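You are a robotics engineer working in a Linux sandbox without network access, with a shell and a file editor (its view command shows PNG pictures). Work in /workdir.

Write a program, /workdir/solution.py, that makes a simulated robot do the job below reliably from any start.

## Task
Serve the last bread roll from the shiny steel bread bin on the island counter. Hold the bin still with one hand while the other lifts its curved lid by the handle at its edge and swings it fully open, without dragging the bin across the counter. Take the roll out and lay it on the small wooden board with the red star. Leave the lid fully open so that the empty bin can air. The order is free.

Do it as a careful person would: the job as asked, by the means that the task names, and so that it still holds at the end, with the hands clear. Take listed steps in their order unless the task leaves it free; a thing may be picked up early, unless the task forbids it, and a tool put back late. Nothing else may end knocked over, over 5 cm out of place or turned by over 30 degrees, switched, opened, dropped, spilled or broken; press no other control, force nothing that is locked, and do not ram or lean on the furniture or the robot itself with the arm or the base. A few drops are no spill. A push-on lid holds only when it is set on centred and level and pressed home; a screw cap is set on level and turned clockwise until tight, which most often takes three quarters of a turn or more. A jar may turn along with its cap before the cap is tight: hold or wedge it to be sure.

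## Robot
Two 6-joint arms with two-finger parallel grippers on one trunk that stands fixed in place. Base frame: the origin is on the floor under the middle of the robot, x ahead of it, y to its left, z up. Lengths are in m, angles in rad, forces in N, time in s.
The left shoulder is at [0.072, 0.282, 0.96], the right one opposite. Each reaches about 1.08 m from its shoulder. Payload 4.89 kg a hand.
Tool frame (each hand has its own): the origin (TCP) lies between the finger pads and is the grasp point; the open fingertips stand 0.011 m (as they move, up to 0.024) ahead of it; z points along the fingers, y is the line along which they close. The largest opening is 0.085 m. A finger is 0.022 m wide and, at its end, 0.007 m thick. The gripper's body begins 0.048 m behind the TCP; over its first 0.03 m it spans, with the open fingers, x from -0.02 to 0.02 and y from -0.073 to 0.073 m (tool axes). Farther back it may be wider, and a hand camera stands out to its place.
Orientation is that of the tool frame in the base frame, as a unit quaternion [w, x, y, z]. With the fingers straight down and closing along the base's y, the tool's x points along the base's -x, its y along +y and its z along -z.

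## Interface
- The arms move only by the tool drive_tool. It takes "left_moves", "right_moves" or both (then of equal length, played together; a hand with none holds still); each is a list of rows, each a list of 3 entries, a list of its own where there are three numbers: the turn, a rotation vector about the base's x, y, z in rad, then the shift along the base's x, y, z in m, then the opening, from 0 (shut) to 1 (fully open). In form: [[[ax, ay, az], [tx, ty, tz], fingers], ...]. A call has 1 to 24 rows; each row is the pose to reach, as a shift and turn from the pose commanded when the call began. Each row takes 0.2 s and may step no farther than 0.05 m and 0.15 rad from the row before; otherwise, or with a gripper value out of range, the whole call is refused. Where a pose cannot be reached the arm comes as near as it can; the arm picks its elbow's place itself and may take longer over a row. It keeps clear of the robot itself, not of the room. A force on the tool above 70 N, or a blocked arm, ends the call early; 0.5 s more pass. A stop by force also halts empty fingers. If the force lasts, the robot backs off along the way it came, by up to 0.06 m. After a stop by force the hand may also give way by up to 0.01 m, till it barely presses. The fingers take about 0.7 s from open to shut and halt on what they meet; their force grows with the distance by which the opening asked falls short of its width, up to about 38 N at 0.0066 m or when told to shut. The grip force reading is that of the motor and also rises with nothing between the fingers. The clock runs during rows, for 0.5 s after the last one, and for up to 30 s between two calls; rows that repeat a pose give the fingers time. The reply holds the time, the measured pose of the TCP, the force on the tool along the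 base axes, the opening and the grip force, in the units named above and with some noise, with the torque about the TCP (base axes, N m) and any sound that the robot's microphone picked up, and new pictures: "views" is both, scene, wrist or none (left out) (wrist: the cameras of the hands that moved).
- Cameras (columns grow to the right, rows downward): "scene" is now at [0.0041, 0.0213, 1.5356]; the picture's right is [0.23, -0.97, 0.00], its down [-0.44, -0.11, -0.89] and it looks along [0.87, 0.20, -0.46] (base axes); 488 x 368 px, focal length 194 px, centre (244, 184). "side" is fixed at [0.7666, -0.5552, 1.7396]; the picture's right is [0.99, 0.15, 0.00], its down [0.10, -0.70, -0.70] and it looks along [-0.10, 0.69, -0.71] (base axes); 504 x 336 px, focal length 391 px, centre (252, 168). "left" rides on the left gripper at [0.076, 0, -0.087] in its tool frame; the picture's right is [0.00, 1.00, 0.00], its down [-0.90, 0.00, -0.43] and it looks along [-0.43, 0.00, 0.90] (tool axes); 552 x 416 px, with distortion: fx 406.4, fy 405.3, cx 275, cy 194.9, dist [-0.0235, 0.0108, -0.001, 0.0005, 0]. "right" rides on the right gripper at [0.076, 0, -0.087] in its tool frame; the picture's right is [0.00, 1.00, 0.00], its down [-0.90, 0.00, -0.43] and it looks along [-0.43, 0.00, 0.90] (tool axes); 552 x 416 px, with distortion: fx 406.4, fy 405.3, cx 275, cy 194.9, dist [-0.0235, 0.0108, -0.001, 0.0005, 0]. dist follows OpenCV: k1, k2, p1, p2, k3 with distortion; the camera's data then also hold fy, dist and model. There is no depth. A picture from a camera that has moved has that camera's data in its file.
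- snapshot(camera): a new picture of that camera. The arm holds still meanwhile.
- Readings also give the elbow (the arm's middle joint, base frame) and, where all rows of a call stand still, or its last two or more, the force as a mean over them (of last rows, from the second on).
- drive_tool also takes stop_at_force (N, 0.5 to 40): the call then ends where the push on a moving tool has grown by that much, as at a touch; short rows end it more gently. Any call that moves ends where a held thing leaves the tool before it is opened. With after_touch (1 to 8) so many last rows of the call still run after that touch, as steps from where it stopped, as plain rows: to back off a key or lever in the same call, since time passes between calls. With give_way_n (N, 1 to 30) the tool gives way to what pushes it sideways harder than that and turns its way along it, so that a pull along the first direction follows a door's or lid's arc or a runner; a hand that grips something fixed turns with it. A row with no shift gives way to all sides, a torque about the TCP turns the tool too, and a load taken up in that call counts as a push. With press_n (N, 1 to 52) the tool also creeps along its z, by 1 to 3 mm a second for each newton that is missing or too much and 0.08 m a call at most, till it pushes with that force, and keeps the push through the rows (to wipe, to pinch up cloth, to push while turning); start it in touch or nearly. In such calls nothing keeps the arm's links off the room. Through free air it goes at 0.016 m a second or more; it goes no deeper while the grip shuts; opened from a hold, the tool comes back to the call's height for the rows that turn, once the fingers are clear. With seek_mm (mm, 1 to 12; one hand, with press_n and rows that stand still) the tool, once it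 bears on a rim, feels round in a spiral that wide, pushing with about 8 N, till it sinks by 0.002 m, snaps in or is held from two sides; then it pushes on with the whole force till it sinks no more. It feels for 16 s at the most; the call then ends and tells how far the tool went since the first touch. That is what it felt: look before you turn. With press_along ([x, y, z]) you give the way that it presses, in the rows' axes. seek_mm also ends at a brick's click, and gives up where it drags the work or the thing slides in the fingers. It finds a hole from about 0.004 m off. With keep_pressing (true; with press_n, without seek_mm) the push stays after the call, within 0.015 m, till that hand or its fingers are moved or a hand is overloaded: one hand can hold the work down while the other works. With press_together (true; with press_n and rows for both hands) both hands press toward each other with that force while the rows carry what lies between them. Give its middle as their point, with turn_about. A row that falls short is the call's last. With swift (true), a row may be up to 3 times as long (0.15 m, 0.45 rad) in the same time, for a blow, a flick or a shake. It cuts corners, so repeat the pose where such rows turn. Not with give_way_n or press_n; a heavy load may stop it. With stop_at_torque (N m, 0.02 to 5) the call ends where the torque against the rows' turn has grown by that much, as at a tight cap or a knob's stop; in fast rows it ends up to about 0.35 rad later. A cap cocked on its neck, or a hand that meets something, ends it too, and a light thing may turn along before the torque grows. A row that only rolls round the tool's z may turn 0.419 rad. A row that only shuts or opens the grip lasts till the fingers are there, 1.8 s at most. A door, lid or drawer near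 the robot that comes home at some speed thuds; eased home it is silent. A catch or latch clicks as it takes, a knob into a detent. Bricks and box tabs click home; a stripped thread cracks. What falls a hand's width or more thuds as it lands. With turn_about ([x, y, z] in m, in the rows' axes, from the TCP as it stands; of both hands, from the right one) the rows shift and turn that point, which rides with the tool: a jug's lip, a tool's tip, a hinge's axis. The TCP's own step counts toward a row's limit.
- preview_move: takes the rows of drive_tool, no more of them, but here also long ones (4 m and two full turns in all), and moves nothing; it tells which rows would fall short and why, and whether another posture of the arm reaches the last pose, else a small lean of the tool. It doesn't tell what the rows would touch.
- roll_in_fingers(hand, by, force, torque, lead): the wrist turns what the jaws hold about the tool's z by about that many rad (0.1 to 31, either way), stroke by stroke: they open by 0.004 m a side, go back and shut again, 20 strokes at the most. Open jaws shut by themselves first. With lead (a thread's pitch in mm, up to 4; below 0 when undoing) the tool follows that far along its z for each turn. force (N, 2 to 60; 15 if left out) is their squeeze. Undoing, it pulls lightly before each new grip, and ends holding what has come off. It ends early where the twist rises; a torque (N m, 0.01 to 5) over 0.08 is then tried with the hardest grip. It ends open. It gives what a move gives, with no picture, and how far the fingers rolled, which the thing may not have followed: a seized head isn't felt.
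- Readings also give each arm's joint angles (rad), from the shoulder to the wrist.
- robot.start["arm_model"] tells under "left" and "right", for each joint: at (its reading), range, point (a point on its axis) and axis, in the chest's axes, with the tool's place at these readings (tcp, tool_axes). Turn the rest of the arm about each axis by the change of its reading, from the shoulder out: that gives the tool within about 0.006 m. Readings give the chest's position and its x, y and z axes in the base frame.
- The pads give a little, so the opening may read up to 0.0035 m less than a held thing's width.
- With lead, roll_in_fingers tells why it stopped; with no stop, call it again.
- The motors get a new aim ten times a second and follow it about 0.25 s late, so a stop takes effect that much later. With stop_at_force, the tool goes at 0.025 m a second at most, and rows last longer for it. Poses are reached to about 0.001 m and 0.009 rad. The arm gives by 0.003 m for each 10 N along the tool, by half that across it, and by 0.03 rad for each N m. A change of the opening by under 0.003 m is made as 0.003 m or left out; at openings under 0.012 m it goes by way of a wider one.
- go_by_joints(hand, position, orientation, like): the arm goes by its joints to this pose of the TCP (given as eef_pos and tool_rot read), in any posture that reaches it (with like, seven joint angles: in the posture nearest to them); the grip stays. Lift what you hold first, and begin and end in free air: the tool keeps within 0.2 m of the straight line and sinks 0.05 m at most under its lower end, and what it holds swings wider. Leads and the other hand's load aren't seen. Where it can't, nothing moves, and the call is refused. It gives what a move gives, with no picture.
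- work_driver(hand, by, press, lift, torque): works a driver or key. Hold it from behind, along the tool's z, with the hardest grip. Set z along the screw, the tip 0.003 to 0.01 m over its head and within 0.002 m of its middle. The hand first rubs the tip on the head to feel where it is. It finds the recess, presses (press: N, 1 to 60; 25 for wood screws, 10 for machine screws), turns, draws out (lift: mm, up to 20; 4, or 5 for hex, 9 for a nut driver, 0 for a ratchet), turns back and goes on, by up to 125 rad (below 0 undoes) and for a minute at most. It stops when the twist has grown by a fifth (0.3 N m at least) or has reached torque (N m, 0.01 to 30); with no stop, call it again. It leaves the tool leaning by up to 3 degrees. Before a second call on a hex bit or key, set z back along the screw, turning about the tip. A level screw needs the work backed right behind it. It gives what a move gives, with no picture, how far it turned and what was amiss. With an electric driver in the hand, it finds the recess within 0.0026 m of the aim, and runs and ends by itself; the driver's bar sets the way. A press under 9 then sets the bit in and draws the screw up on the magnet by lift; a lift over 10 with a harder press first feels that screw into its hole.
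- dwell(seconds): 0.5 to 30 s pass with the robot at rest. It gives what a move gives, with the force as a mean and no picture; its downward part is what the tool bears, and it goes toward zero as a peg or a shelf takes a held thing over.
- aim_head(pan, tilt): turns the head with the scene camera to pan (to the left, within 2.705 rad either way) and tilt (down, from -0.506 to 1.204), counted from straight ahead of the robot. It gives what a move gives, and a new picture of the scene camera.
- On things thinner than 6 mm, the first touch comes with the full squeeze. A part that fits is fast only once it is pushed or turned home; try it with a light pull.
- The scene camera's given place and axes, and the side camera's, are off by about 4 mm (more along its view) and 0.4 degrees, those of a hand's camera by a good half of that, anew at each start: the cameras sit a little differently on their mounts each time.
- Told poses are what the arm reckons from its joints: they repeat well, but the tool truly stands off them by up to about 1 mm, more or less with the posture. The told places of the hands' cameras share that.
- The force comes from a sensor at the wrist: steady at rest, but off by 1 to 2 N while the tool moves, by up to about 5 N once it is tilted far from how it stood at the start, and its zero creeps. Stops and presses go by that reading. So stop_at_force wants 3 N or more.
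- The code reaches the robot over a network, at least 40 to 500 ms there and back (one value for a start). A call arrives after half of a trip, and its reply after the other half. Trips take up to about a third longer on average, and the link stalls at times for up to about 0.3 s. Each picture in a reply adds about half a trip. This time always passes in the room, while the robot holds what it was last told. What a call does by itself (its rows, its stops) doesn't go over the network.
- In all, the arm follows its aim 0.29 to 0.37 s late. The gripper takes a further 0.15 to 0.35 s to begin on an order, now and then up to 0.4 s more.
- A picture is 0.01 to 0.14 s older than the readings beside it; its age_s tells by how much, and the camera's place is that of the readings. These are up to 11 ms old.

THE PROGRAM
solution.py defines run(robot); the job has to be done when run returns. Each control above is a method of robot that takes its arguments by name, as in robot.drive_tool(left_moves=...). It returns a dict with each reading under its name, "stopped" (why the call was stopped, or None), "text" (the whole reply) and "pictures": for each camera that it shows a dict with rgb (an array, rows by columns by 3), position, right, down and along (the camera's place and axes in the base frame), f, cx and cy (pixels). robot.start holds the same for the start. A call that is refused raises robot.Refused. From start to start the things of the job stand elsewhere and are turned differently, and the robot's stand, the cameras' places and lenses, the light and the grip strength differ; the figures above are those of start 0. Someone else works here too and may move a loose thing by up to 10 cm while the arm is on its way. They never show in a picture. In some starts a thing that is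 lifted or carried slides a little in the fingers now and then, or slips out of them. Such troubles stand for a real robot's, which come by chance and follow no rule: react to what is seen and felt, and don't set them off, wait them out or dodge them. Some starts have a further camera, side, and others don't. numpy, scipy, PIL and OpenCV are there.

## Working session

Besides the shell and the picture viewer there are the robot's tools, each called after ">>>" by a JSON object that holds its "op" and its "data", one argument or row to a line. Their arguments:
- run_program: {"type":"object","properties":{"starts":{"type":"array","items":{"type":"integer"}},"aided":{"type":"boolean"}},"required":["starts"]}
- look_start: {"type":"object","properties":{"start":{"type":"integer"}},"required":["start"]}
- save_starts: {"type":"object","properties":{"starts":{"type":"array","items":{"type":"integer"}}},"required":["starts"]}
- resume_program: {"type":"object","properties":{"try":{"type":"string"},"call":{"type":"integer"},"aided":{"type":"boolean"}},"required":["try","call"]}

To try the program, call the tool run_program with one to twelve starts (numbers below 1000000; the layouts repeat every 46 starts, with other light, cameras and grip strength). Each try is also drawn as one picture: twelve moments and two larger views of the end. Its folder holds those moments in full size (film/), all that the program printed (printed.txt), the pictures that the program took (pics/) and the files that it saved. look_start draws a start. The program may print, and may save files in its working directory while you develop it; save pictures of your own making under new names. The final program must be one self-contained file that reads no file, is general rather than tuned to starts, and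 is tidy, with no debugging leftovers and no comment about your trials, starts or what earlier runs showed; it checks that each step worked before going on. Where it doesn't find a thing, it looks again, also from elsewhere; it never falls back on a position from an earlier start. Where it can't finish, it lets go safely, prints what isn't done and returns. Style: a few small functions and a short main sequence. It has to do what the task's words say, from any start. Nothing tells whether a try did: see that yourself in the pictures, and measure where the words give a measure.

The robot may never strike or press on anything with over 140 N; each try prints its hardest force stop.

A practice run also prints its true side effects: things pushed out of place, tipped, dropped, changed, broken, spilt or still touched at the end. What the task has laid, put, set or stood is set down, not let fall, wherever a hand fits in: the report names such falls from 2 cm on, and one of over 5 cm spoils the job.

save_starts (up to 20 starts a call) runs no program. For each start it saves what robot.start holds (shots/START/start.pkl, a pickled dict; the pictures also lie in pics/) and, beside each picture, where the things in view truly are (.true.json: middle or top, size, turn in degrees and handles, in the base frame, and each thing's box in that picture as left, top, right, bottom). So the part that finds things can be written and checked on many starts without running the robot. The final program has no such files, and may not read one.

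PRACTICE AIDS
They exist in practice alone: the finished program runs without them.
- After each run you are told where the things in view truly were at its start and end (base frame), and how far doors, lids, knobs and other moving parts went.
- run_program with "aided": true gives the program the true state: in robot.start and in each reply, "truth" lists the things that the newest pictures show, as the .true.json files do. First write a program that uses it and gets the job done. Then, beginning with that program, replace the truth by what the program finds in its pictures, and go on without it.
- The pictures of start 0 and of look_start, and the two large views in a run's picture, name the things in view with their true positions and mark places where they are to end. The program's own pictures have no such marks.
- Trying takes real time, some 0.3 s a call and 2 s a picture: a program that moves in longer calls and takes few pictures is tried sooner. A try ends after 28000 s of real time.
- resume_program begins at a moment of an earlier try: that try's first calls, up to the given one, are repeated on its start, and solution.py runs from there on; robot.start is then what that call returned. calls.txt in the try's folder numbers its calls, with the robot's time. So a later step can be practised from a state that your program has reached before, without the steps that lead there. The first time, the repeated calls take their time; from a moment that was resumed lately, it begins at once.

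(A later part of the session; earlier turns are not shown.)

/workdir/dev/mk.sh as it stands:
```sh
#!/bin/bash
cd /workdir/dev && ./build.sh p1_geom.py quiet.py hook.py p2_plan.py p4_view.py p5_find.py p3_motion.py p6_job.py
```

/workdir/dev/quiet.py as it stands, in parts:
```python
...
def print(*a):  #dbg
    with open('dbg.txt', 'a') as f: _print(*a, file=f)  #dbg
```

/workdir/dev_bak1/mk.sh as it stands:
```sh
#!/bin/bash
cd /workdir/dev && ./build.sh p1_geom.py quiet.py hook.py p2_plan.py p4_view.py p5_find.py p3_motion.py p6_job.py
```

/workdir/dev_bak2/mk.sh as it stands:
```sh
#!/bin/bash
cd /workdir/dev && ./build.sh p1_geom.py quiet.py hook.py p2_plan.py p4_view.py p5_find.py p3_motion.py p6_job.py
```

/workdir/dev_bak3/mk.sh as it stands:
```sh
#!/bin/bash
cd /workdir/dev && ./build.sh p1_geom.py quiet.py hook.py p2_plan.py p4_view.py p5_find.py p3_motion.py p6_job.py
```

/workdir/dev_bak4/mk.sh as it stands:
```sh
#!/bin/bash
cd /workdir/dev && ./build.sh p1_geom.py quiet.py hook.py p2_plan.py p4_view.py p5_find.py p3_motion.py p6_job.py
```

```bash
cd /workdir/dev && cat p2_plan.py p3_motion.py; cat build.sh chk.sh hook.py quiet.py
```

```text
from p1_geom import *  #dev


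# ---------------------------------------------------------------- planning

PADS, LINKS, HOPELESS = 12, 15, 100
Opening = namedtuple("Opening", "cost holder opener hold swing")
Carry = namedtuple("Carry", "cost hand path R")
Spots = namedtuple("Spots", "centre cost")


def strain(margin, wanted):
    """A cost that grows as a margin shrinks below what is wanted, and is prohibitive below 0."""
    return np.maximum(1 - margin / wanted, 0) ** 2 + HOPELESS * (margin < 0)


def clearances(balls, distance):
    """How much room each ball of an arm has to spare. Those of its links feel no touch, so they need more."""
    gaps = distance(balls[0]) - balls[1]
    gaps[..., -LINKS:] -= 0.02
    return gaps


def pose_cost(hand, p, R, width, distance, wanted=0.012):
    """The cost of tool poses for reach and clearance, the finger pads' own clearance, and the joint angles."""
    q = joints_for(hand, p, R)
    gaps = clearances(arm_balls(hand, q, width), distance)
    cost = strain(joint_room(q), 0.35) + strain(wrist_room(hand, q, width), 0.008)
    cost += strain(gaps[..., PADS:].min(-1) - 0.003, wanted)
    return cost, gaps[..., :PADS].min(-1), q


def hold_pose(bin_, end, angle, turn, rise, lean, camera):
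    """The shut fingertips' edge laid across an end wall's rim, rising inward so that it clears the lid."""
    normal, tangent = mix(bin_.front, UP, angle), mix(UP, -bin_.front, angle)
    edge = mix(mix(-end[..., None] * bin_.axis, tangent, turn), normal, rise)
    square = frame(edge, -normal)
    R = frame(mix(square[..., 0], square[..., 1], lean), edge * camera[..., None])
    across = 0.007 * np.sign(-dot(R[..., 1], square[..., 0]))[..., None] * R[..., 1]
    return bin_.at(angle, WALL_R, end * (BIN_HALF - 0.002)) - fingertip(0) * R[..., 2] + across, R


def swing_pose(bin_, skew, first, last, camera, opened):
    """The hand on the handle's bar with the lid `opened`; its slope to the lid goes from first to last."""
    slope = BAR_SHUT + opened + first + (last - first) * opened / LID_TRAVEL
    z = -mix(mix(bin_.front, UP, slope), bin_.axis, skew)
    return bin_.at(BAR_SHUT + opened, BAR_R) - (fingertip(0.01) - 0.011) * z, frame(z, camera[..., None] * bin_.axis)


def plan_opening(counter):
    """Choose which hand holds the bin and how, and how the other one swings the lid."""
    bin_, distance = counter.bin, partial(counter.distance, swinging=True)
    holds = grid([1, -1], rad([75, 90]), rad([-22, 0, 22]), rad([18, 28]), rad(np.arange(-72, 73, 12)), [1, -1])
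    swings = grid(rad(np.arange(-50, 51, 10)), rad([0, 15, 30, 45]), rad([-60, -50, -40, -30, -15, 0]), [1, -1])
    hold_p, hold_R = hold_pose(bin_, *holds)
    swing_p, swing_R = swing_pose(bin_, *(v[:, None] for v in swings), np.linspace(bin_.opened, LID_TRAVEL, 5))
    plans = []
    for holder, opener in OTHER.items():
        cost, _, hold_q = pose_cost(holder, hold_p, hold_R, 0, distance)
        hold_cost = (cost + strain(joint_room(joints_for(holder, hold_p + 0.06 * UP, hold_R)), 0.1)
                     + 0.6 * np.cos(holds[1]) + 0.4 * holds[2] ** 2 + holds[3] ** 2 + 0.15 * (holds[5] > 0))
        cost, pads, swing_q = pose_cost(opener, swing_p, swing_R, 0.022, distance)
        swing_cost = ((cost + strain(pads + 0.001, 0.005)).max(-1) + HOPELESS * (np.ptp(swing_q[..., 5], axis=1) > 3)
                      + 0.8 * swings[0] ** 2 + 0.5 * swings[1] ** 2 + 0.3 * swings[2] ** 2)
        best_swings = np.argsort(swing_cost)[:60]
        swinging = arm_balls(opener, swing_q[best_swings], 0.01)
        for h in np.argsort(hold_cost)[:60]:
            gap = arm_gap(arm_balls(holder, hold_q[h], 0), swinging).min(-1)
            total = hold_cost[h] + swing_cost[best_swings] + 2 * strain(gap - 0.015, 0.06)
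            s = best_swings[total.argmin()]
            plans.append(Opening(total.min(), holder, opener, [v[h] for v in holds], [v[s] for v in swings]))
    return min(plans, key=lambda plan: plan.cost)


def camera_pose(eye, target, x):
    """The tool pose that puts the hand's camera at eye, looking at target, the tool's x toward x."""
    R = frame(target - eye, x) @ Rotation.from_rotvec([0, CAMERA_TILT, 0]).as_matrix()
    return eye - R @ CAMERA_AT, R


def plan_look(hand, target, counter, q_now):
    """The cost and the tool pose of the best close view of target."""
    around, rise, reach, spin = grid(rad(np.arange(0, 360, 15)), rad([40, 50, 60, 70]), [0.3, 0.36],
                                     rad(np.arange(0, 360, 30)))
    toward = mix(heading(around), UP, rise)
    upright = frame(-toward, -UP)
    p, R = camera_pose(target + reach[:, None] * toward, target, mix(upright[..., 0], upright[..., 1], spin))
    cost, pads, q = pose_cost(hand, p, R, JAW, counter.distance, 0.04)
    ranges = np.linspace(0.04, 0.2, 5)
    sight = (counter.distance(target + ranges[:, None] * toward[:, None]) / ranges).min(-1)
    cost += strain(pads - 0.015, 0.04) + 3 * strain(sight - 0.1, 0.6) + (rise - rad(60)) ** 2 + 0.05 * norm(q - q_now)
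    return cost.min(), p[cost.argmin()], R[cost.argmin()]


def roll_distance(points, roll):
    """Distance of points from the roll, taken as an ellipsoid."""
    d = roll.local(points) / ROLL_HALF
    return norm(d) * (norm(d) - 1) / (norm(d / ROLL_HALF) + 1e-9)


def grasps(hand, roll, distance):
    """The most promising tool poses for taking the roll, best across its width, and their costs."""
    askew, bank, tilt, camera, back = grid(rad(np.arange(-90, 90, 5)), rad([-12, -6, 0, 6, 12]),
                                           rad(np.arange(-70, 71, 7)), [1, -1], [0.003, 0.008])
    y = mix(heading(roll.pose[2] + np.pi / 2 - askew), UP, bank)
    down = frame(y, -UP)
    z = mix(down[..., 0], down[..., 1], tilt)
    p, R = roll.centre - back[:, None] * z, frame(z, camera[:, None] * np.cross(y, z))
    cost, pads, _ = pose_cost(hand, p, R, JAW, distance)
    pads = np.minimum(pads, pose_cost(hand, p, R, SQUEEZE * 2 * ROLL_HALF[1], distance)[1])
    cost += strain(pads - 0.001, 0.006) + 0.9 * np.sin(askew) ** 2 + bank ** 2 + 20 * back
    best = np.argsort(cost)[:300]
    return p[best], R[best], cost[best]


def ways_out(hand, p, R, roll, counter):
    """For each grasp, the best three legs to leave with the roll (and, backwards, to come), and their cost."""
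    bin_, distance = counter.bin, counter.distance
    swerve, rise, home = grid(rad([-45, -20, 0, 20, 45]), rad([0, 25, 50]), [0, 0.8])
    first = mix(-R[:, None, :, 2], R[:, None, :, 0], swerve)
    if bin_.holds(roll.centre):
        homeward = home[:, None] * unit(shoulder(hand) - roll.centre)
        later = unit(mix(bin_.front, UP, rise) + homeward / 2), unit(mix(bin_.front, UP, rad(55)) + homeward)
    else:
        later = first, first
    legs = np.stack(np.broadcast_arrays(0.04 * first, 0.05 * later[0], 0.06 * later[1]), -2)
    shifts = np.cumsum(np.repeat(legs / 2, 2, -2), -2)
    ps, Rs = p[:, None, None] + shifts, R[:, None, None]
    cost, pads, _ = pose_cost(hand, ps, np.broadcast_to(Rs, ps.shape + (3,)), JAW, distance)
    fingers = hand_balls(JAW)[:32]
    graze = roll_distance(ps[..., None, :] + fingers[:, :3] @ np.swapaxes(Rs, -1, -2), roll) - fingers[:, 3]
    cost = ((cost + strain(pads - 0.001, 0.006)).max(-1) + strain(graze[:, :, 1:].min((-1, -2)) - 0.001, 0.006)
            + strain(distance(roll.centre + shifts[:, :, 2:]).min(-1) - 0.03, 0.014)
            + strain(first[..., 2] - 0.1, 0.4) + 0.05 * swerve ** 2)
    best = np.arange(len(p)), cost.argmin(-1)
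    return ps[best][:, 1::2], cost[best]


def plan_drop(hand, offset, R, spots, distance):
    """For grasps (offset of the TCP from the roll, R): the best tool pose to lay the roll on one of the spots."""
    turn, k = grid(rad(np.arange(0, 360, 10)), np.arange(len(spots.centre)))
    about = Rotation.from_rotvec(turn[:, None] * UP).as_matrix()
    ps, Rs = spots.centre[k] + (about @ offset[:, None, :, None])[..., 0], about @ R[:, None]
    cost = spots.cost[k] + strain(joint_room(joints_for(hand, above(ps, Rs), Rs)), 0.1)
    near = cost < HOPELESS
    fit, pads, _ = pose_cost(hand, ps[near], Rs[near], JAW, distance, 0.025)
    cost[near] += fit + strain(pads, 0.008)
    best = np.arange(len(offset)), cost.argmin(-1)
    return ps[best], Rs[best], cost[best]


def above(p, R):
    """Where the hand waits before it lays the roll down, and withdraws to."""
    return p + 0.03 * UP - 0.03 * R[..., 2]


def landing_spots(counter, detour=None):
    """Where the roll's middle may go: over the board or, at the cost of a detour, over the bare counter."""
    shift = np.array([0, -0.02, 0.02, -0.035, 0.035])
    centre, cost = counter.board.centre + shift[:, None] * counter.board.axes[:, 0], 250 * shift ** 2
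    if detour:
        centre, cost = np.vstack([centre, counter.bare]), np.r_[cost, detour + 0.05 * np.arange(len(counter.bare))]
    return Spots(centre + ROLL_RISE * UP, cost)


def plan_carry(roll, spots, counter):
    """The best hand, grasp and way out to bring the roll to one of the spots."""
    plans = []
    for hand in SIDE:
        p, R, cost = grasps(hand, roll, counter.distance)
        way, way_cost = ways_out(hand, p, R, roll, counter)
        drop_cost = plan_drop(hand, p - roll.centre, R, spots, counter.distance)[2]
        k = (cost + way_cost + drop_cost).argmin()
        print('   carry', hand, np.round([cost[k], way_cost[k], drop_cost[k]], 2), 'z', R[k, :, 2].round(2), 'x', R[k, :, 0].round(2))  #dbg
        plans.append(Carry((cost + way_cost + drop_cost)[k], hand, np.vstack([p[k], way[k]]), R[k]))
    return min(plans, key=lambda plan: plan.cost)
from p5_find import *  #dev


# ---------------------------------------------------------------- moving

class Unfinished(Exception):
    """The job cannot go on."""


class Arms:
    """The robot, its latest readings, and what each hand was last told."""

    def __init__(self, robot):
        self.robot, self.now, self.chance = robot, robot.start, np.random.default_rng(0)
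        self.width = {hand: min(self.now[hand + "_gripper_width"], JAW) for hand in SIDE}
        self.aim = {hand: self.pose(hand) for hand in SIDE}
        self.mount = {hand: mount_error(self.now["pictures"][hand], *self.pose(hand)) for hand in SIDE}
        self.cameras = [*SIDE] + [camera for camera in self.now["pictures"] if camera not in SIDE]

    def pose(self, hand):
        return (np.array(self.now[hand + "_eef_pos"]),
                Rotation.from_quat(np.roll(self.now[hand + "_tool_rot"], -1)).as_matrix())

    def joints(self, hand):
        return np.delete(self.now[hand + "_joint angles"], 2)

    def rest(self):
        self.now = self.robot.dwell(seconds=0.5)
        return self.now

    def force_at_rest(self, hand):
        return np.array(self.rest()[hand + "_contact_force"])

    def half_shut(self, hand):
        return 0.04 < self.width[hand] < JAW - 0.01

    def balls(self, hand):
        return arm_balls(hand, self.joints(hand), self.width[hand])

    def look(self, cameras=None):
        """New views from these cameras, or from all with the hands' first."""
        balls = [self.balls(hand) for hand in SIDE]
        shifts = {hand: self.pose(hand)[1] @ self.mount[hand] for hand in SIDE}
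        return [View(self.robot.snapshot(camera=camera)["pictures"][camera], shifts.get(camera, 0), balls)
                for camera in cameras or self.cameras]

    def follow(self, hand, p, R, **options):
        """Drive through these poses, one a row. False if something stopped the hand."""
        for k in range(0, len(p), 24):
            p0, R0 = self.aim[hand]
            turns = Rotation.from_matrix(R[k:k + 24] @ R0.T).as_rotvec()
            rows = [[t.tolist(), s.tolist(), self.width[hand] / JAW] for t, s in zip(turns, p[k:k + 24] - p0)]
            self.now = self.robot.drive_tool(**{hand + "_moves": rows}, **options)
            if norm(self.pose(hand)[0] - p[k:k + 24][-1]) > 0.025 and not self.now["stopped"]: print('   SHORT', [l for l in self.now['text'].split(chr(10)) if 'reach' in l], np.round(self.joints(hand), 2), np.round(self.pose(hand)[0] - p[k:k + 24][-1], 3))  #dbg
            if self.now["stopped"]:
                print('   STOP', hand, self.now["stopped"][:100])  #dbg
                self.aim[hand] = self.pose(hand)
                return False
            self.aim[hand] = p[k:k + 24][-1], R[k:k + 24][-1]
        return True

    def line(self, hand, p, R=None, step=0.02, **options):
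        """Drive straight to a pose."""
        p0, R0 = self.aim[hand]
        turn = np.zeros(3) if R is None else Rotation.from_matrix(R @ R0.T).as_rotvec()
        rows = int(max(norm(p - p0) / step, norm(turn) / 0.1)) + 1
        share = np.arange(1, rows + 1)[:, None] / rows
        return self.follow(hand, p0 + share * (p - p0), Rotation.from_rotvec(share * turn).as_matrix() @ R0, **options)

    def touch(self, hand, p, force):
        """Creep toward p until the hand bears on something or gets no farther. False if the hand meets nothing."""
        way, free = unit(p - self.aim[hand][0]), self.force_at_rest(hand)
        for _ in range(3):
            before = self.aim[hand][0]
            if self.line(hand, p, step=0.001, stop_at_force=force) or "blocked" in self.now["stopped"]:
                return False
            print('   touch', hand, 'push %.1f' % ((free - self.force_at_rest(hand)) @ way), np.round(self.pose(hand)[0] - p, 4))  #dbg
            if norm(self.aim[hand][0] - before) < 0.0015 or (free - self.force_at_rest(hand)) @ way > 1:
                break
        return True

    def grip(self, hand, width):
        self.width[hand] = float(np.clip(width, 0, JAW))
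        self.line(hand, self.aim[hand][0])

    def route(self, hand, goal, distance):
        """Joint angles along a way to goal that keeps clear of the things and the other arm; None if none is found."""
        start, other = self.joints(hand), self.balls(OTHER[hand])
        share = np.sin(np.linspace(0, np.pi / 2, 101))[:, None] ** 2  # Finest near the ends, where things are close.
        straight = start + share * (goal - start)
        shapes = 4 * share * (1 - share) * np.hstack([share ** 0, share ** 4, (1 - share) ** 4])

        def gaps(q):
            balls = arm_balls(hand, q, self.width[hand])
            load = distance(links(hand, q)[0]) - 0.03 if self.half_shut(hand) else np.inf
            return reduce(np.minimum, [clearances(balls, distance).min(-1), arm_gap(balls, other) - 0.015,
                                       3 * wrist_room(hand, q, self.width[hand]) + 0.025, load])

        def lack(q):
            return (np.maximum(wanted - gaps(q), 0).max(-1)
                    + 0.1 * np.maximum(min(joint_room(start), 0) - joint_room(q), 0).max(-1))

        first, last = gaps(straight[[0, -1]])
        wanted = np.minimum(0.04, np.minimum(first + 0.1 * share[:, 0], last + 0.1 * (1 - share[:, 0])))
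        for _ in range(5):
            bend = np.zeros((3, 6))
            for spread in (0.3, 0.3, 0.3, 0.2, 0.2, 0.15, 0.1, 0.05):
                if lack(straight + shapes @ bend) > 0.003:
                    bends = np.vstack([[bend], bend + spread * self.chance.normal(size=(60, 3, 6))])
                    bend = bends[(lack(straight + shapes @ bends) + 0.004 * norm(bends).sum(-1)).argmin()]
            way = straight + shapes @ bend
            print('   route', hand, 'lack %.3f gaps %.3f %.3f min %.3f bend %.2f' % (lack(way), first, last, gaps(way).min(), norm(bend).sum()))  #dbg
            if gaps(way).min() > min(first, max(last, 0), 0.015) - 0.004:
                with open('routes.pkl', 'ab') as out: pickle.dump(dict(t=self.now['t'], hand=hand, way=way, width=self.width[hand], other=other, gaps=gaps(way)), out)  #dbg
                return way

    def travel(self, hand, p, R, distance, step=0.035):
        """Go to a pose through free air. False if there is no way or the hand did not get there."""
        way = self.route(hand, joints_for(hand, p, R), distance)
        if way is None:
            return False
        ps, Rs = links(hand, way)[:2]
        turns = Rotation.from_matrix(Rs[1:] @ np.swapaxes(Rs[:-1], 1, 2)).magnitude()
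        rows = np.r_[0, np.cumsum(np.maximum(norm(np.diff(ps, axis=0)) / step, turns / 0.095) + 1e-6)]
        marks = np.linspace(0, rows[-1], int(rows[-1]) + 2)[1:]
        self.aim[hand] = links(hand, way[0])[:2]
        self.follow(hand, *links(hand, np.stack([np.interp(marks, rows, q) for q in way.T], -1))[:2])
        self.aim[hand] = self.pose(hand)
        print('   travel', hand, np.round(self.aim[hand][0] - p, 4), 'rows', len(marks))  #dbg
        return norm(self.aim[hand][0] - p) < 0.012
#!/bin/bash
# usage: build.sh part... ; FINAL=1 strips the debugging lines
cd /workdir/dev
if [ -n "$FINAL" ]; then cat "$@" | grep -v -E "#dev$|#dbg$" > ../solution.py; else cat "$@" | grep -v -E "#dev$" > ../solution.py; fi
python3 -m py_compile ../solution.py && wc -l ../solution.py
#!/bin/bash
for d in /workdir/runs/$1_start*; do
 echo "$(basename $d) opens $(grep -c '^OPEN' $d/dbg.txt) carries $(grep -c '^CARRY' $d/dbg.txt) notes $(grep -c 'NOTE' $d/dbg.txt) short $(grep -c SHORT $d/dbg.txt) | $(grep 'set down' $d/dbg.txt | tr -s ' ' | tr '\n' ' ') | $(tail -1 $d/dbg.txt | cut -c1-60)"
 grep -h NOTE $d/dbg.txt | head -3
done
import pickle  #dbg
def hook(arms):  #dbg
    snap, drive = arms.robot.snapshot, arms.robot.drive_tool  #dbg
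    class Proxy:  #dbg
        def __init__(self, r): self.r = r  #dbg
        def __getattr__(self, n): return getattr(self.r, n)  #dbg
        def drive_tool(self, **kw):  #dbg
            before = {k: v for k, v in arms.now.items() if k not in ('pictures', 'truth')}  #dbg
            r = drive(**kw)  #dbg
            notes = [l for l in r['text'].split(chr(10)) if ':' not in l[:24] and 'joints allow' not in l and 'still pressing' not in l and 'force on the tool changed' not in l and l.strip()]  #dbg
            for l in notes: print('   NOTE t %.1f' % r['t'], l[:200])  #dbg
            for l in r['text'].split(chr(10)):  #dbg
                if 'leant' in l or 'blocked' in l: _print('t %.1f' % r['t'], l)  #dbg
            with open('drives.pkl', 'ab') as out: pickle.dump(dict(kw=kw, aim=dict(arms.aim), before=before, after={k: v for k, v in r.items() if k not in ('pictures', 'truth')}), out)  #dbg
            return r  #dbg
    arms.robot = Proxy(arms.robot)  #dbg
_print = print  #dbg
def print(*a):  #dbg
    with open('dbg.txt', 'a') as f: _print(*a, file=f)  #dbg
```

```bash
cd /workdir/dev && ./mk.sh && python3 -c "
print([ (s, s%46) for s in (2342,2339,2312,2318,2325,2326,2327,2331)])"
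```

```text
1078 ../solution.py
[(2342, 42), (2339, 39), (2312, 12), (2318, 18), (2325, 25), (2326, 26), (2327, 27), (2331, 31)]
```

>>> {"op": "run_program", "data": {
  "starts": [2342,2339,2388,2434,2373,2372,2371,2364,2358,2377,2385,2376]
}}

```text
start 2342: the program ran to its end; ended at 275 s after 127 calls; force stops 0; side effects: none; picture: runs/047_start2342/film.png
truly, at the start (base frame, m): bread bin middle [0.825, 0.216, 1.029], turned -162.0 degrees; bread bin lid middle [0.802, 0.288, 1.06], turned to -0.0 degrees (shut 0.0, open 82.0); breakfast board middle [0.98, -0.069, 0.956], turned -5.0 degrees
truly, at the end (base frame, m): bread bin middle [0.825, 0.216, 1.029], turned -162.0 degrees; bread bin lid middle [0.846, 0.151, 1.065], turned to 82.0 degrees (shut 0.0, open 82.0); bread roll middle [0.979, -0.065, 0.982]; breakfast board middle [0.98, -0.069, 0.956], turned -5.0 degrees; apple middle [0.793, -0.33, 0.988], turned 90.0 degrees
truly, parts that move: bread bin lid turns from 0 (shut) to 82 (open) degrees: -0 at the start, -0 to 82 on the way, 82 at the end; tin cupboard top drawer slides from 0 (shut) to 225 (open) mm: 0 at the start, 0 to 0 on the way, 0 at the end

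start 2339: the program ran to its end; ended at 189 s after 100 calls; force stops 0; side effects: none; picture: runs/047_start2339/film.png
truly, at the start (base frame, m): bread bin middle [0.96, 0.15, 1.029], turned -90.0 degrees; bread bin lid middle [0.885, 0.15, 1.06], turned to -0.0 degrees (shut 0.0, open 82.0); breakfast board middle [0.867, -0.092, 0.956], turned 88.0 degrees
truly, at the end (base frame, m): bread bin middle [0.96, 0.15, 1.029], turned -90.0 degrees; bread bin lid middle [1.029, 0.15, 1.065], turned to 82.0 degrees (shut 0.0, open 82.0); bread roll middle [0.868, -0.09, 0.982]; breakfast board middle [0.867, -0.092, 0.956], turned 88.0 degrees
truly, parts that move: bread bin lid turns from 0 (shut) to 82 (open) degrees: -0 at the start, -0 to 82 on the way, 82 at the end; tin cupboard top drawer slides from 0 (shut) to 225 (open) mm: 0 at the start, 0 to 0 on the way, 0 at the end

start 2388: the program ran to its end; ended at 274 s after 137 calls; force stops 0; side effects: none; picture: runs/047_start2388/film.png
truly, at the start (base frame, m): bread bin middle [0.825, 0.216, 1.029], turned -162.0 degrees; bread bin lid middle [0.802, 0.288, 1.06], turned to -0.0 degrees (shut 0.0, open 82.0); breakfast board middle [0.98, -0.069, 0.956], turned -5.0 degrees
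truly, at the end (base frame, m): bread bin middle [0.825, 0.216, 1.029], turned -162.0 degrees; bread bin lid middle [0.846, 0.151, 1.065], turned to 82.0 degrees (shut 0.0, open 82.0); bread roll middle [0.975, -0.066, 0.982]; breakfast board middle [0.98, -0.069, 0.956], turned -5.0 degrees; apple middle [0.793, -0.33, 0.988], turned 90.0 degrees
truly, parts that move: bread bin lid turns from 0 (shut) to 82 (open) degrees: -0 at the start, -0 to 82 on the way, 82 at the end; tin cupboard top drawer slides from 0 (shut) to 225 (open) mm: 0 at the start, 0 to 0 on the way, 0 at the end

start 2434: the program ran to its end; ended at 255 s after 128 calls; force stops 0; side effects: none; picture: runs/047_start2434/film.png
truly, at the start (base frame, m): bread bin middle [0.825, 0.216, 1.029], turned -162.0 degrees; bread bin lid middle [0.802, 0.288, 1.06], turned to -0.0 degrees (shut 0.0, open 82.0); breakfast board middle [0.98, -0.069, 0.956], turned -5.0 degrees
truly, at the end (base frame, m): bread bin middle [0.825, 0.216, 1.029], turned -162.0 degrees; bread bin lid middle [0.846, 0.15, 1.065], turned to 82.0 degrees (shut 0.0, open 82.0); bread roll middle [0.976, -0.065, 0.982]; breakfast board middle [0.98, -0.069, 0.956], turned -5.0 degrees; apple middle [0.793, -0.33, 0.988], turned 90.0 degrees
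truly, parts that move: bread bin lid turns from 0 (shut) to 82 (open) degrees: -0 at the start, -0 to 82 on the way, 82 at the end; tin cupboard top drawer slides from 0 (shut) to 225 (open) mm: 0 at the start, 0 to 0 on the way, 0 at the end

start 2373: the program ran to its end; ended at 178 s after 90 calls; force stops 0; side effects: none; picture: runs/047_start2373/film.png
truly, at the start (base frame, m): bread bin middle [0.938, 0.196, 1.029], turned -168.0 degrees; bread bin lid middle [0.923, 0.27, 1.06], turned to -0.0 degrees (shut 0.0, open 82.0); breakfast board middle [0.871, -0.105, 0.956], turned 146.0 degrees
truly, at the end (base frame, m): bread bin middle [0.938, 0.196, 1.029], turned -168.0 degrees; bread bin lid middle [0.952, 0.129, 1.065], turned to 82.0 degrees (shut 0.0, open 82.0); bread roll middle [0.87, -0.103, 0.982]; breakfast board middle [0.871, -0.105, 0.956], turned 146.0 degrees
truly, parts that move: bread bin lid turns from 0 (shut) to 82 (open) degrees: -0 at the start, -0 to 82 on the way, 82 at the end; tin cupboard top drawer slides from 0 (shut) to 225 (open) mm: 0 at the start, 0 to 0 on the way, 0 at the end

start 2372: the program ran to its end; ended at 231 s after 127 calls; force stops 0; side effects: none; picture: runs/047_start2372/film.png
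truly, at the start (base frame, m): bread bin middle [0.833, 0.221, 1.029], turned -168.0 degrees; bread bin lid middle [0.817, 0.294, 1.06], turned to -0.0 degrees (shut 0.0, open 82.0); breakfast board middle [0.916, -0.059, 0.956], turned -27.0 degrees
truly, at the end (base frame, m): bread bin middle [0.833, 0.221, 1.029], turned -168.0 degrees; bread bin lid middle [0.847, 0.154, 1.065], turned to 82.0 degrees (shut 0.0, open 82.0); bread roll middle [0.918, -0.057, 0.982]; breakfast board middle [0.916, -0.059, 0.956], turned -27.0 degrees; apple middle [0.793, -0.33, 0.988], turned 90.0 degrees
truly, parts that move: bread bin lid turns from 0 (shut) to 82 (open) degrees: -0 at the start, -0 to 82 on the way, 82 at the end; tin cupboard top drawer slides from 0 (shut) to 225 (open) mm: 0 at the start, 0 to 0 on the way, 0 at the end

start 2371: the program ran to its end; ended at 259 s after 127 calls; force stops 0; side effects: none; picture: runs/047_start2371/film.png
truly, at the start (base frame, m): bread bin middle [0.86, 0.173, 1.029], turned -157.0 degrees; bread bin lid middle [0.831, 0.242, 1.06], turned to -0.0 degrees (shut 0.0, open 82.0); breakfast board middle [0.924, -0.126, 0.956], turned 177.0 degrees
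truly, at the end (base frame, m): bread bin middle [0.86, 0.173, 1.029], turned -157.0 degrees; bread bin lid middle [0.887, 0.11, 1.065], turned to 82.0 degrees (shut 0.0, open 82.0); bread roll middle [0.92, -0.125, 0.982]; breakfast board middle [0.924, -0.126, 0.956], turned 177.0 degrees
truly, parts that move: bread bin lid turns from 0 (shut) to 82 (open) degrees: -0 at the start, -0 to 82 on the way, 82 at the end; tin cupboard top drawer slides from 0 (shut) to 225 (open) mm: 0 at the start, 0 to 0 on the way, 0 at the end

start 2364: the program ran to its end; ended at 197 s after 90 calls; force stops 0; side effects: none; picture: runs/047_start2364/film.png
truly, at the start (base frame, m): bread bin middle [0.849, 0.204, 1.029], turned -162.0 degrees; bread bin lid middle [0.826, 0.275, 1.06], turned to -0.0 degrees (shut 0.0, open 82.0); breakfast board middle [0.857, -0.1, 0.956], turned -80.0 degrees
truly, at the end (base frame, m): bread bin middle [0.849, 0.204, 1.029], turned -162.0 degrees; bread bin lid middle [0.87, 0.138, 1.065], turned to 82.0 degrees (shut 0.0, open 82.0); bread roll middle [0.826, -0.101, 0.982]; breakfast board middle [0.857, -0.1, 0.956], turned -80.0 degrees
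truly, parts that move: bread bin lid turns from 0 (shut) to 82 (open) degrees: -0 at the start, -0 to 82 on the way, 82 at the end; tin cupboard top drawer slides from 0 (shut) to 225 (open) mm: 0 at the start, 0 to 0 on the way, 0 at the end; salad cupboard top drawer slides from 0 (shut) to 225 (open) mm: 0 at the start, 0 to 0 on the way, 0 at the end

start 2358: the program ran to its end; ended at 181 s after 92 calls; force stops 0; side effects: none; picture: runs/047_start2358/film.png
truly, at the start (base frame, m): bread bin middle [0.827, 0.204, 1.029], turned -166.0 degrees; bread bin lid middle [0.809, 0.277, 1.06], turned to -0.0 degrees (shut 0.0, open 82.0); breakfast board middle [0.776, -0.052, 0.956], turned 81.0 degrees
truly, at the end (base frame, m): bread bin middle [0.827, 0.204, 1.029], turned -166.0 degrees; bread bin lid middle [0.843, 0.137, 1.065], turned to 82.0 degrees (shut 0.0, open 82.0); bread roll middle [0.774, -0.048, 0.982]; breakfast board middle [0.776, -0.052, 0.956], turned 81.0 degrees; apple middle [0.743, -0.33, 0.988], turned 90.0 degrees; apple middle [0.813, -0.289, 0.988], turned 140.0 degrees; fruit bowl middle [0.79, -0.33, 0.993], turned 90.0 degrees
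truly, parts that move: bread bin lid turns from 0 (shut) to 82 (open) degrees: -0 at the start, -0 to 82 on the way, 82 at the end; tin cupboard top drawer slides from 0 (shut) to 225 (open) mm: 0 at the start, 0 to 0 on the way, 0 at the end

start 2377: the program ran to its end; ended at 208 s after 90 calls; force stops 0; side effects: none; picture: runs/047_start2377/film.png
truly, at the start (base frame, m): bread bin middle [0.909, 0.149, 1.029], turned -159.0 degrees; bread bin lid middle [0.882, 0.219, 1.06], turned to -0.0 degrees (shut 0.0, open 82.0); breakfast board middle [0.848, -0.118, 0.956], turned 94.0 degrees
truly, at the end (base frame, m): bread bin middle [0.909, 0.149, 1.029], turned -159.0 degrees; bread bin lid middle [0.934, 0.085, 1.065], turned to 82.0 degrees (shut 0.0, open 82.0); bread roll middle [0.833, -0.117, 0.982]; breakfast board middle [0.848, -0.118, 0.956], turned 94.0 degrees
truly, parts that move: bread bin lid turns from 0 (shut) to 82 (open) degrees: -0 at the start, -0 to 82 on the way, 82 at the end; tin cupboard top drawer slides from 0 (shut) to 225 (open) mm: 0 at the start, 0 to 0 on the way, 0 at the end; salad cupboard top drawer slides from 0 (shut) to 225 (open) mm: 0 at the start, 0 to 0 on the way, 0 at the end

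start 2385: the program ran to its end; ended at 168 s after 87 calls; force stops 0; side effects: none; picture: runs/047_start2385/film.png
truly, at the start (base frame, m): bread bin middle [0.96, 0.15, 1.029], turned -90.0 degrees; bread bin lid middle [0.885, 0.15, 1.06], turned to -0.0 degrees (shut 0.0, open 82.0); breakfast board middle [0.867, -0.092, 0.956], turned 88.0 degrees
truly, at the end (base frame, m): bread bin middle [0.96, 0.15, 1.029], turned -90.0 degrees; bread bin lid middle [1.029, 0.15, 1.065], turned to 82.0 degrees (shut 0.0, open 82.0); bread roll middle [0.851, -0.085, 0.982]; breakfast board middle [0.867, -0.092, 0.956], turned 88.0 degrees
truly, parts that move: bread bin lid turns from 0 (shut) to 82 (open) degrees: -0 at the start, -0 to 82 on the way, 82 at the end; tin cupboard top drawer slides from 0 (shut) to 225 (open) mm: 0 at the start, 0 to 0 on the way, 0 at the end

start 2376: the program ran to its end; ended at 190 s after 96 calls; force stops 0; side effects: none; picture: runs/047_start2376/film.png
truly, at the start (base frame, m): bread bin middle [0.853, 0.215, 1.029], turned -61.0 degrees; bread bin lid middle [0.788, 0.178, 1.06], turned to -0.0 degrees (shut 0.0, open 82.0); breakfast board middle [0.797, -0.15, 0.956], turned 88.0 degrees
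truly, at the end (base frame, m): bread bin middle [0.851, 0.216, 1.029], turned -62.0 degrees; bread bin lid middle [0.911, 0.249, 1.065], turned to 82.0 degrees (shut 0.0, open 82.0); bread roll middle [0.803, -0.147, 0.982]; breakfast board middle [0.797, -0.15, 0.956], turned 88.0 degrees
truly, parts that move: bread bin lid turns from 0 (shut) to 82 (open) degrees: -0 at the start, -0 to 82 on the way, 82 at the end; tin cupboard top drawer slides from 0 (shut) to 225 (open) mm: 0 at the start, 0 to 0 on the way, 0 at the end; salad cupboard top drawer slides from 0 (shut) to 225 (open) mm: 0 at the start, 0 to 0 on the way, 0 at the end
```

```bash
cd /workdir/dev && ./chk.sh 047; grep -h "   lid" ../runs/047_start*/dbg.txt | awk '{print $2, $4}' | sort -k2 -n | head -8; cat ../runs/047_start2376/dbg.txt | head -60
```

```text
047_start2339 opens 2 carries 1 notes 0 short 0 |  set down True [-0.0008 -0.0008 -0.0037]  | Done: the roll lies on the board and the lid is fully open.
047_start2342 opens 1 carries 2 notes 0 short 0 |  set down True [-0.0002 -0.0001 -0.0017]  set down True [ 0.0001 0.0003 -0.001 ]  | Done: the roll lies on the board and the lid is fully open.
047_start2358 opens 1 carries 1 notes 0 short 0 |  set down True [-0.0009 -0.0007 -0.0017]  | Done: the roll lies on the board and the lid is fully open.
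047_start2364 opens 1 carries 1 notes 0 short 0 |  set down True [-0.0001 0.0002 -0.0047]  | Done: the roll lies on the board and the lid is fully open.
047_start2371 opens 1 carries 2 notes 0 short 0 |  set down True [-0.0002 0.0003 -0.0048]  set down True [ 0.0002 -0.0003 -0.0002]  | Done: the roll lies on the board and the lid is fully open.
047_start2372 opens 1 carries 2 notes 0 short 0 |  set down True [-0. 0.0001 -0.0012]  set down True [0.0003 0.0005 0.0022]  | Done: the roll lies on the board and the lid is fully open.
047_start2373 opens 1 carries 1 notes 0 short 0 |  set down True [-0.0004 -0.0013 -0.0002]  | Done: the roll lies on the board and the lid is fully open.
047_start2376 opens 1 carries 1 notes 0 short 0 |  set down True [ 0. -0.0003 -0.0047]  | Done: the roll lies on the board and the lid is fully open.
047_start2377 opens 1 carries 1 notes 0 short 0 |  set down True [ 0.0003 0.0001 -0.0017]  | Done: the roll lies on the board and the lid is fully open.
047_start2385 opens 1 carries 1 notes 0 short 0 |  set down True [-0.0002 -0.0003 -0.0003]  | Done: the roll lies on the board and the lid is fully open.
047_start2388 opens 1 carries 2 notes 0 short 0 |  set down True [-0.0004 -0.0006 -0.0052]  set down True [-0.0001 0.0003 -0.0014]  | Done: the roll lies on the board and the lid is fully open.
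047_start2434 opens 1 carries 2 notes 0 short 0 |  set down True [ 0. -0.0005 -0.0041]  set down True [-0.0009 0.0001 -0.0027]  | Done: the roll lies on the board and the lid is fully open.
84 7
0 8
81 14
81 15
81 16
82 17
82 17
0 19
   mount [-0.0015  0.0012 -0.0057] 1.86
   mount [ 0.0003 -0.0003 -0.0027] 2.09
SURVEY
   route left lack 0.000 gaps 0.109 0.121 min 0.109 bend 0.00
   travel left [0.0002 0.0002 0.0001] rows 8
   route right lack 0.000 gaps 0.099 0.117 min 0.097 bend 0.00
   travel right [-0.0006  0.     -0.0001] rows 10
   lid 0 margin 73 edges alone 0
   fit_bin [0.8533 0.2167 3.6492] [0.92 0.88] opened 0.0
   board [ 0.796  -0.144   3.1296] 3.95 [1.15, 1.27, 0.74, 0.78]
   bowl [ 0.8387 -0.3747  0.    ] 2.82
OPEN 0.2714076642243464 right [ 1.    1.57  0.    0.31 -0.84 -1.  ] [-0.17  0.26 -0.26  1.  ]
   route left lack 0.000 gaps 0.120 0.061 min 0.041 bend 0.00
   travel left [ 0.0003 -0.0005  0.0011] rows 24
   route right lack 0.000 gaps 0.117 0.045 min 0.045 bend 0.00
   travel right [-0.0003  0.0001  0.0006] rows 23
   refit [0.8533 0.2162 3.6492] [0.96 0.62 1.03 0.91] opened 0.0
   STOP right stopped in row 14 (right hand): the force on the tool changed by as much as was asked; the commanded
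   touch right push 0.0 [ 0.0004 -0.0006  0.0078]
   STOP right stopped in row 5 (right hand): the force on the tool changed by as much as was asked; the commanded 
   touch right push 0.1 [ 0.0004 -0.0006  0.0078]
   hold [-0.0007 -0.0013 -0.0009] [ 6.1  2.3 33.9]
   swing 27.2 0.0077 [1.7, -1.4, -2.7]
   swing 53.8 0.0077 [-1.9, 3.2, -2.2]
   swing 78.6 0.0079 [-0.7, 0.9, -3.7]
   STOP left stopped in row 9 (left hand): the force on the tool changed by as much as was asked; the commanded p
   swing 81.0 0.0079 [-1.2, -0.4, -0.6]
   STOP left stopped in row 4 (left hand): the force on the tool changed by as much as was asked; the commanded p
   swing 81.0 0.0079 [-0.3, 0.3, -0.4]
   STOP left stopped in row 4 (left hand): the force on the tool changed by as much as was asked; the commanded p
   swing 81.0 0.0079 [-0.3, -0.2, -0.3]
SURVEY
   route left lack 0.000 gaps 0.058 0.121 min 0.058 bend 0.00
   travel left [ 0.0008  0.0002 -0.0004] rows 22
   route right lack 0.000 gaps 0.019 0.117 min 0.019 bend 0.00
   travel right [-0.001   0.0011 -0.0007] rows 23
   lid 82 margin 54 edges alone 82
   fit_bin [0.8523 0.2185 3.6292] [0.75 0.85] opened 81.0
   board [ 0.796  -0.144   3.1296] 3.95 [1.16, 1.25, 0.74, 0.79]
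LOCATE
   roll [0.7972 0.2688 5.2476] 1.92 [0.92, 1.0]
   look right 0.12
   route right lack 0.000 gaps 0.118 0.079 min 0.079 bend 0.00
   travel right [-0.0004  0.0003  0.0001] rows 11
   roll [0.794  0.2674 5.06  ] 0.99 [0.99]
   carry left [0.55 0.1  0.  ] z [ 0.    0.67 -0.74] x [-0.   -0.74 -0.67]
   carry right [0.61 0.01 0.02] z [ 0.28  0.78 -0.56] x [0.19 0.53 0.83]
CARRY right 0.63
   route right lack 0.000 gaps 0.078 0.076 min 0.056 bend 0.00
   travel right [ 0.0005 -0.0002  0.0007] rows 19
   roll [0.7964 0.2686 2.042 ] 0.86 [0.86]
   shift [0.0011 0.0018 0.0016]
   holds 0.0516 [1.0, 1.3, 0.8]
LAY [ 0.79  -0.141  0.987] 0.02
   route right lack 0.001 gaps 0.069 0.042 min 0.039 bend 1.23
   travel right [ 0.0007  0.0001 -0.0009] rows 60
   holds 0.0516 [0.6, 1.3, 0.2]
   board [ 0.798  -0.141   3.1394] 1.96 [0.65, 0.63, 0.0, 0.68]
   STOP right stopped in row 6 (right hand): the force on the tool changed by as much as was asked; the commanded 
   touch right push 2.8 [ 0.     -0.0002  0.0206]
```

View /workdir/runs/047_start2342/film.png

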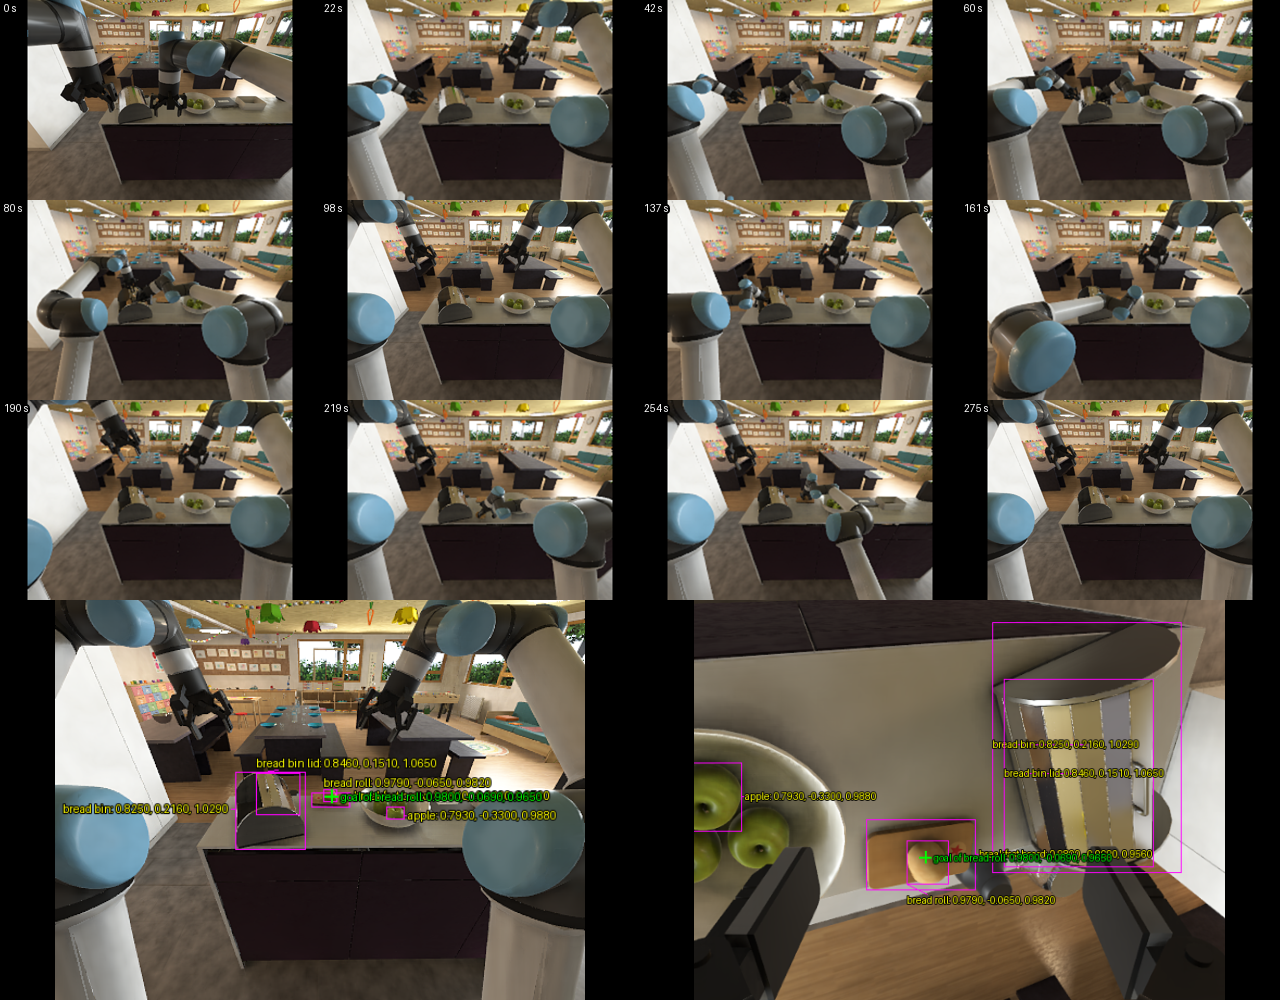

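```bash
cd /workdir/dev && head -48 ../runs/047_start2339/dbg.txt; grep -l "lid 0 margin 8 " ../runs/047_start*/dbg.txt; grep -l "lid 84 margin 7 " ../runs/047_start*/dbg.txt; ls ../runs/047_start2339/pics | head -30
```

```text
   mount [ 0.      0.0025 -0.0005] 2.10
   mount [-0.0015  0.0015 -0.0003] 2.11
SURVEY
   route left lack 0.000 gaps 0.126 0.121 min 0.121 bend 0.00
   travel left [-0.0008 -0.0003  0.0004] rows 8
   route right lack 0.000 gaps 0.131 0.117 min 0.117 bend 0.00
   travel right [-0.0002 -0.0006  0.0002] rows 9
   lid 0 margin 68 edges alone 0
   fit_bin [0.9567 0.143  3.1356] [0.63 0.93] opened 0.0
   board [ 0.864  -0.093   3.0838] 3.45 [1.01, 1.17, 0.03, 1.24]
   bowl [ 0.8913 -0.376   0.    ] 1.93
OPEN 0.4139834239713039 right [ 1.    1.57  0.    0.31 -0.84 -1.  ] [ 0.    0.26 -0.7  -1.  ]
   route left lack 0.000 gaps 0.121 0.054 min 0.052 bend 0.00
   travel left [-0.0002  0.0002  0.0004] rows 21
   route right lack 0.000 gaps 0.117 0.059 min 0.059 bend 0.00
   travel right [-0.0012  0.0005  0.0001] rows 19
   refit [0.9573 0.1437 3.1356] [0.24 0.53 0.69 0.99] opened 0.0
SURVEY
   route left lack 0.000 gaps 0.054 0.121 min 0.054 bend 0.00
   travel left [ 0.0001 -0.0004  0.0001] rows 21
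   route right lack 0.000 gaps 0.043 0.117 min 0.043 bend 0.00
   travel right [ 0.0012 -0.0008 -0.0018] rows 19
   lid 0 margin 73 edges alone 0
   fit_bin [0.9567 0.146  3.1416] [0.65 0.93] opened 0.0
   board [ 0.864  -0.093   3.0794] 3.46 [0.99, 1.21, 0.02, 1.24]
OPEN 0.4123335664931571 right [ 1.    1.57  0.    0.31 -0.84 -1.  ] [ 0.    0.26 -0.7  -1.  ]
   route left lack 0.000 gaps 0.120 0.054 min 0.052 bend 0.00
   travel left [-0.0009 -0.0002  0.0009] rows 21
   route right lack 0.000 gaps 0.117 0.059 min 0.059 bend 0.00
   travel right [-0.0006  0.0004  0.0007] rows 19
   refit [0.958  0.148  3.1416] [0.81 0.64 0.78 0.77] opened 0.0
   STOP right stopped in row 13 (right hand): the force on the tool changed by as much as was asked; the commanded
   touch right push 0.5 [-0.     -0.0001  0.0062]
   STOP right stopped in row 5 (right hand): the force on the tool changed by as much as was asked; the commanded 
   touch right push 0.6 [-0.0001 -0.0002  0.0061]
   hold [-0.0009 -0.0008 -0.0025] [ 5.   1.4 30.8]
   swing 26.9 0.008 [-3.0, -0.4, -3.9]
   swing 53.8 0.008 [-1.5, -0.8, -1.7]
   swing 78.7 0.008 [-2.4, -0.5, -0.4]
   STOP left stopped in row 12 (left hand): the force on the tool changed by as much as was asked; the commanded 
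   swing 82.6 0.008 [-2.2, -1.8, -0.9]
SURVEY
   route left lack 0.000 gaps 0.051 0.120 min 0.051 bend 0.00
   travel left [-0.0001  0.0009 -0.001 ] rows 19
   route right lack 0.000 gaps 0.018 0.112 min 0.018 bend 0.00
   travel right [-0.0006  0.0006  0.001 ] rows 17
   lid 81 margin 20 edges alone 0
   fit_bin [0.9563 0.153  3.1276] [0.88 0.73] opened 82.0
../runs/047_start2385/dbg.txt
../runs/047_start2342/dbg.txt
000_left.json
000_left.png
000_right.json
000_right.png
000_scene.json
000_scene.png
000_side.json
000_side.png
003_left.json
003_left.png
005_right.json
005_right.png
006_scene.json
006_scene.png
007_side.json
007_side.png
011_right.json
011_right.png
012_left.json
012_left.png
016_left.json
016_left.png
017_right.json
017_right.png
018_scene.json
018_scene.png
019_side.json
019_side.png
023_right.json
023_right.png
```

```bash
cd /workdir/dev && FINAL=1 ./mk.sh && cp ../solution.py final_v2.py && cd .. && grep -nE "open\(|pickle|truth|print|dbg|#dev|import " solution.py; awk 'length>120' solution.py | wc -l; python3 -m pyflakes solution.py 2>&1 | head; grep -n "#" solution.py; python3 - <<'E'
import ast,re
src=open('/workdir/solution.py').read(); t=ast.parse(src)
names=[n.name for n in ast.walk(t) if isinstance(n,(ast.FunctionDef,ast.ClassDef))]+[x.id for n in t.body if isinstance(n,ast.Assign) for tg in n.targets for x in ast.walk(tg) if isinstance(x,ast.Name)]
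print('unused:',[n for n in names if len(re.findall(r'\b'+n+r'\b',src))<2])
print('longest:',sorted([(n.end_lineno-n.lineno+1,n.name) for n in ast.walk(t) if isinstance(n,ast.FunctionDef)])[-6:])
print(re.findall(r'\n{4,}',src))
E
```

```text
1031 ../solution.py
7:from collections import namedtuple
8:from functools import lru_cache, partial, reduce
10:import cv2
11:import numpy as np
12:from scipy.spatial.transform import Rotation
1028:        print("Done: the roll lies on the board and the lid is fully open.")
1030:        print(f"Could not {left_to_do}: {reason}")
0
python3.13: No module named pyflakes
19:# The robot: link lengths, and joint ranges less a margin that also keeps off the singular postures.
25:# The things: heights in the base frame, radii about the lid's hinge, angles up from the bin's front.
34:# ---------------------------------------------------------------- geometry
138:# ---------------------------------------------------------------- the arms' model
225:# ---------------------------------------------------------------- planning
399:# ---------------------------------------------------------------- seeing
412:        # Red over blue and red over green, less any cold cast of the camera, which would hide wood and crust.
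416:        # Each pixel's edge as a vector at twice the gradient's angle, weak and strong edges alike.
584:    # Being shut, or the hand on the handle, tells the angle more finely than the cameras, unless they clearly differ.
677:# ---------------------------------------------------------------- moving
759:        share = np.sin(np.linspace(0, np.pi / 2, 101))[:, None] ** 2  # Finest near the ends, where things are close.
800:# ---------------------------------------------------------------- the job
802:# For each hand: where its camera stands and the y that it looks at. The later ones serve to look again.
853:    arms.grip(hand, 0.014)  # A fresh grip, so that no strain builds up against the hinge.
unused: []
longest: [(19, 'try_opening'), (20, 'pick_roll'), (21, 'ways_out'), (23, 'bin_edges'), (23, 'plan_opening'), (28, 'route')]
[]
```

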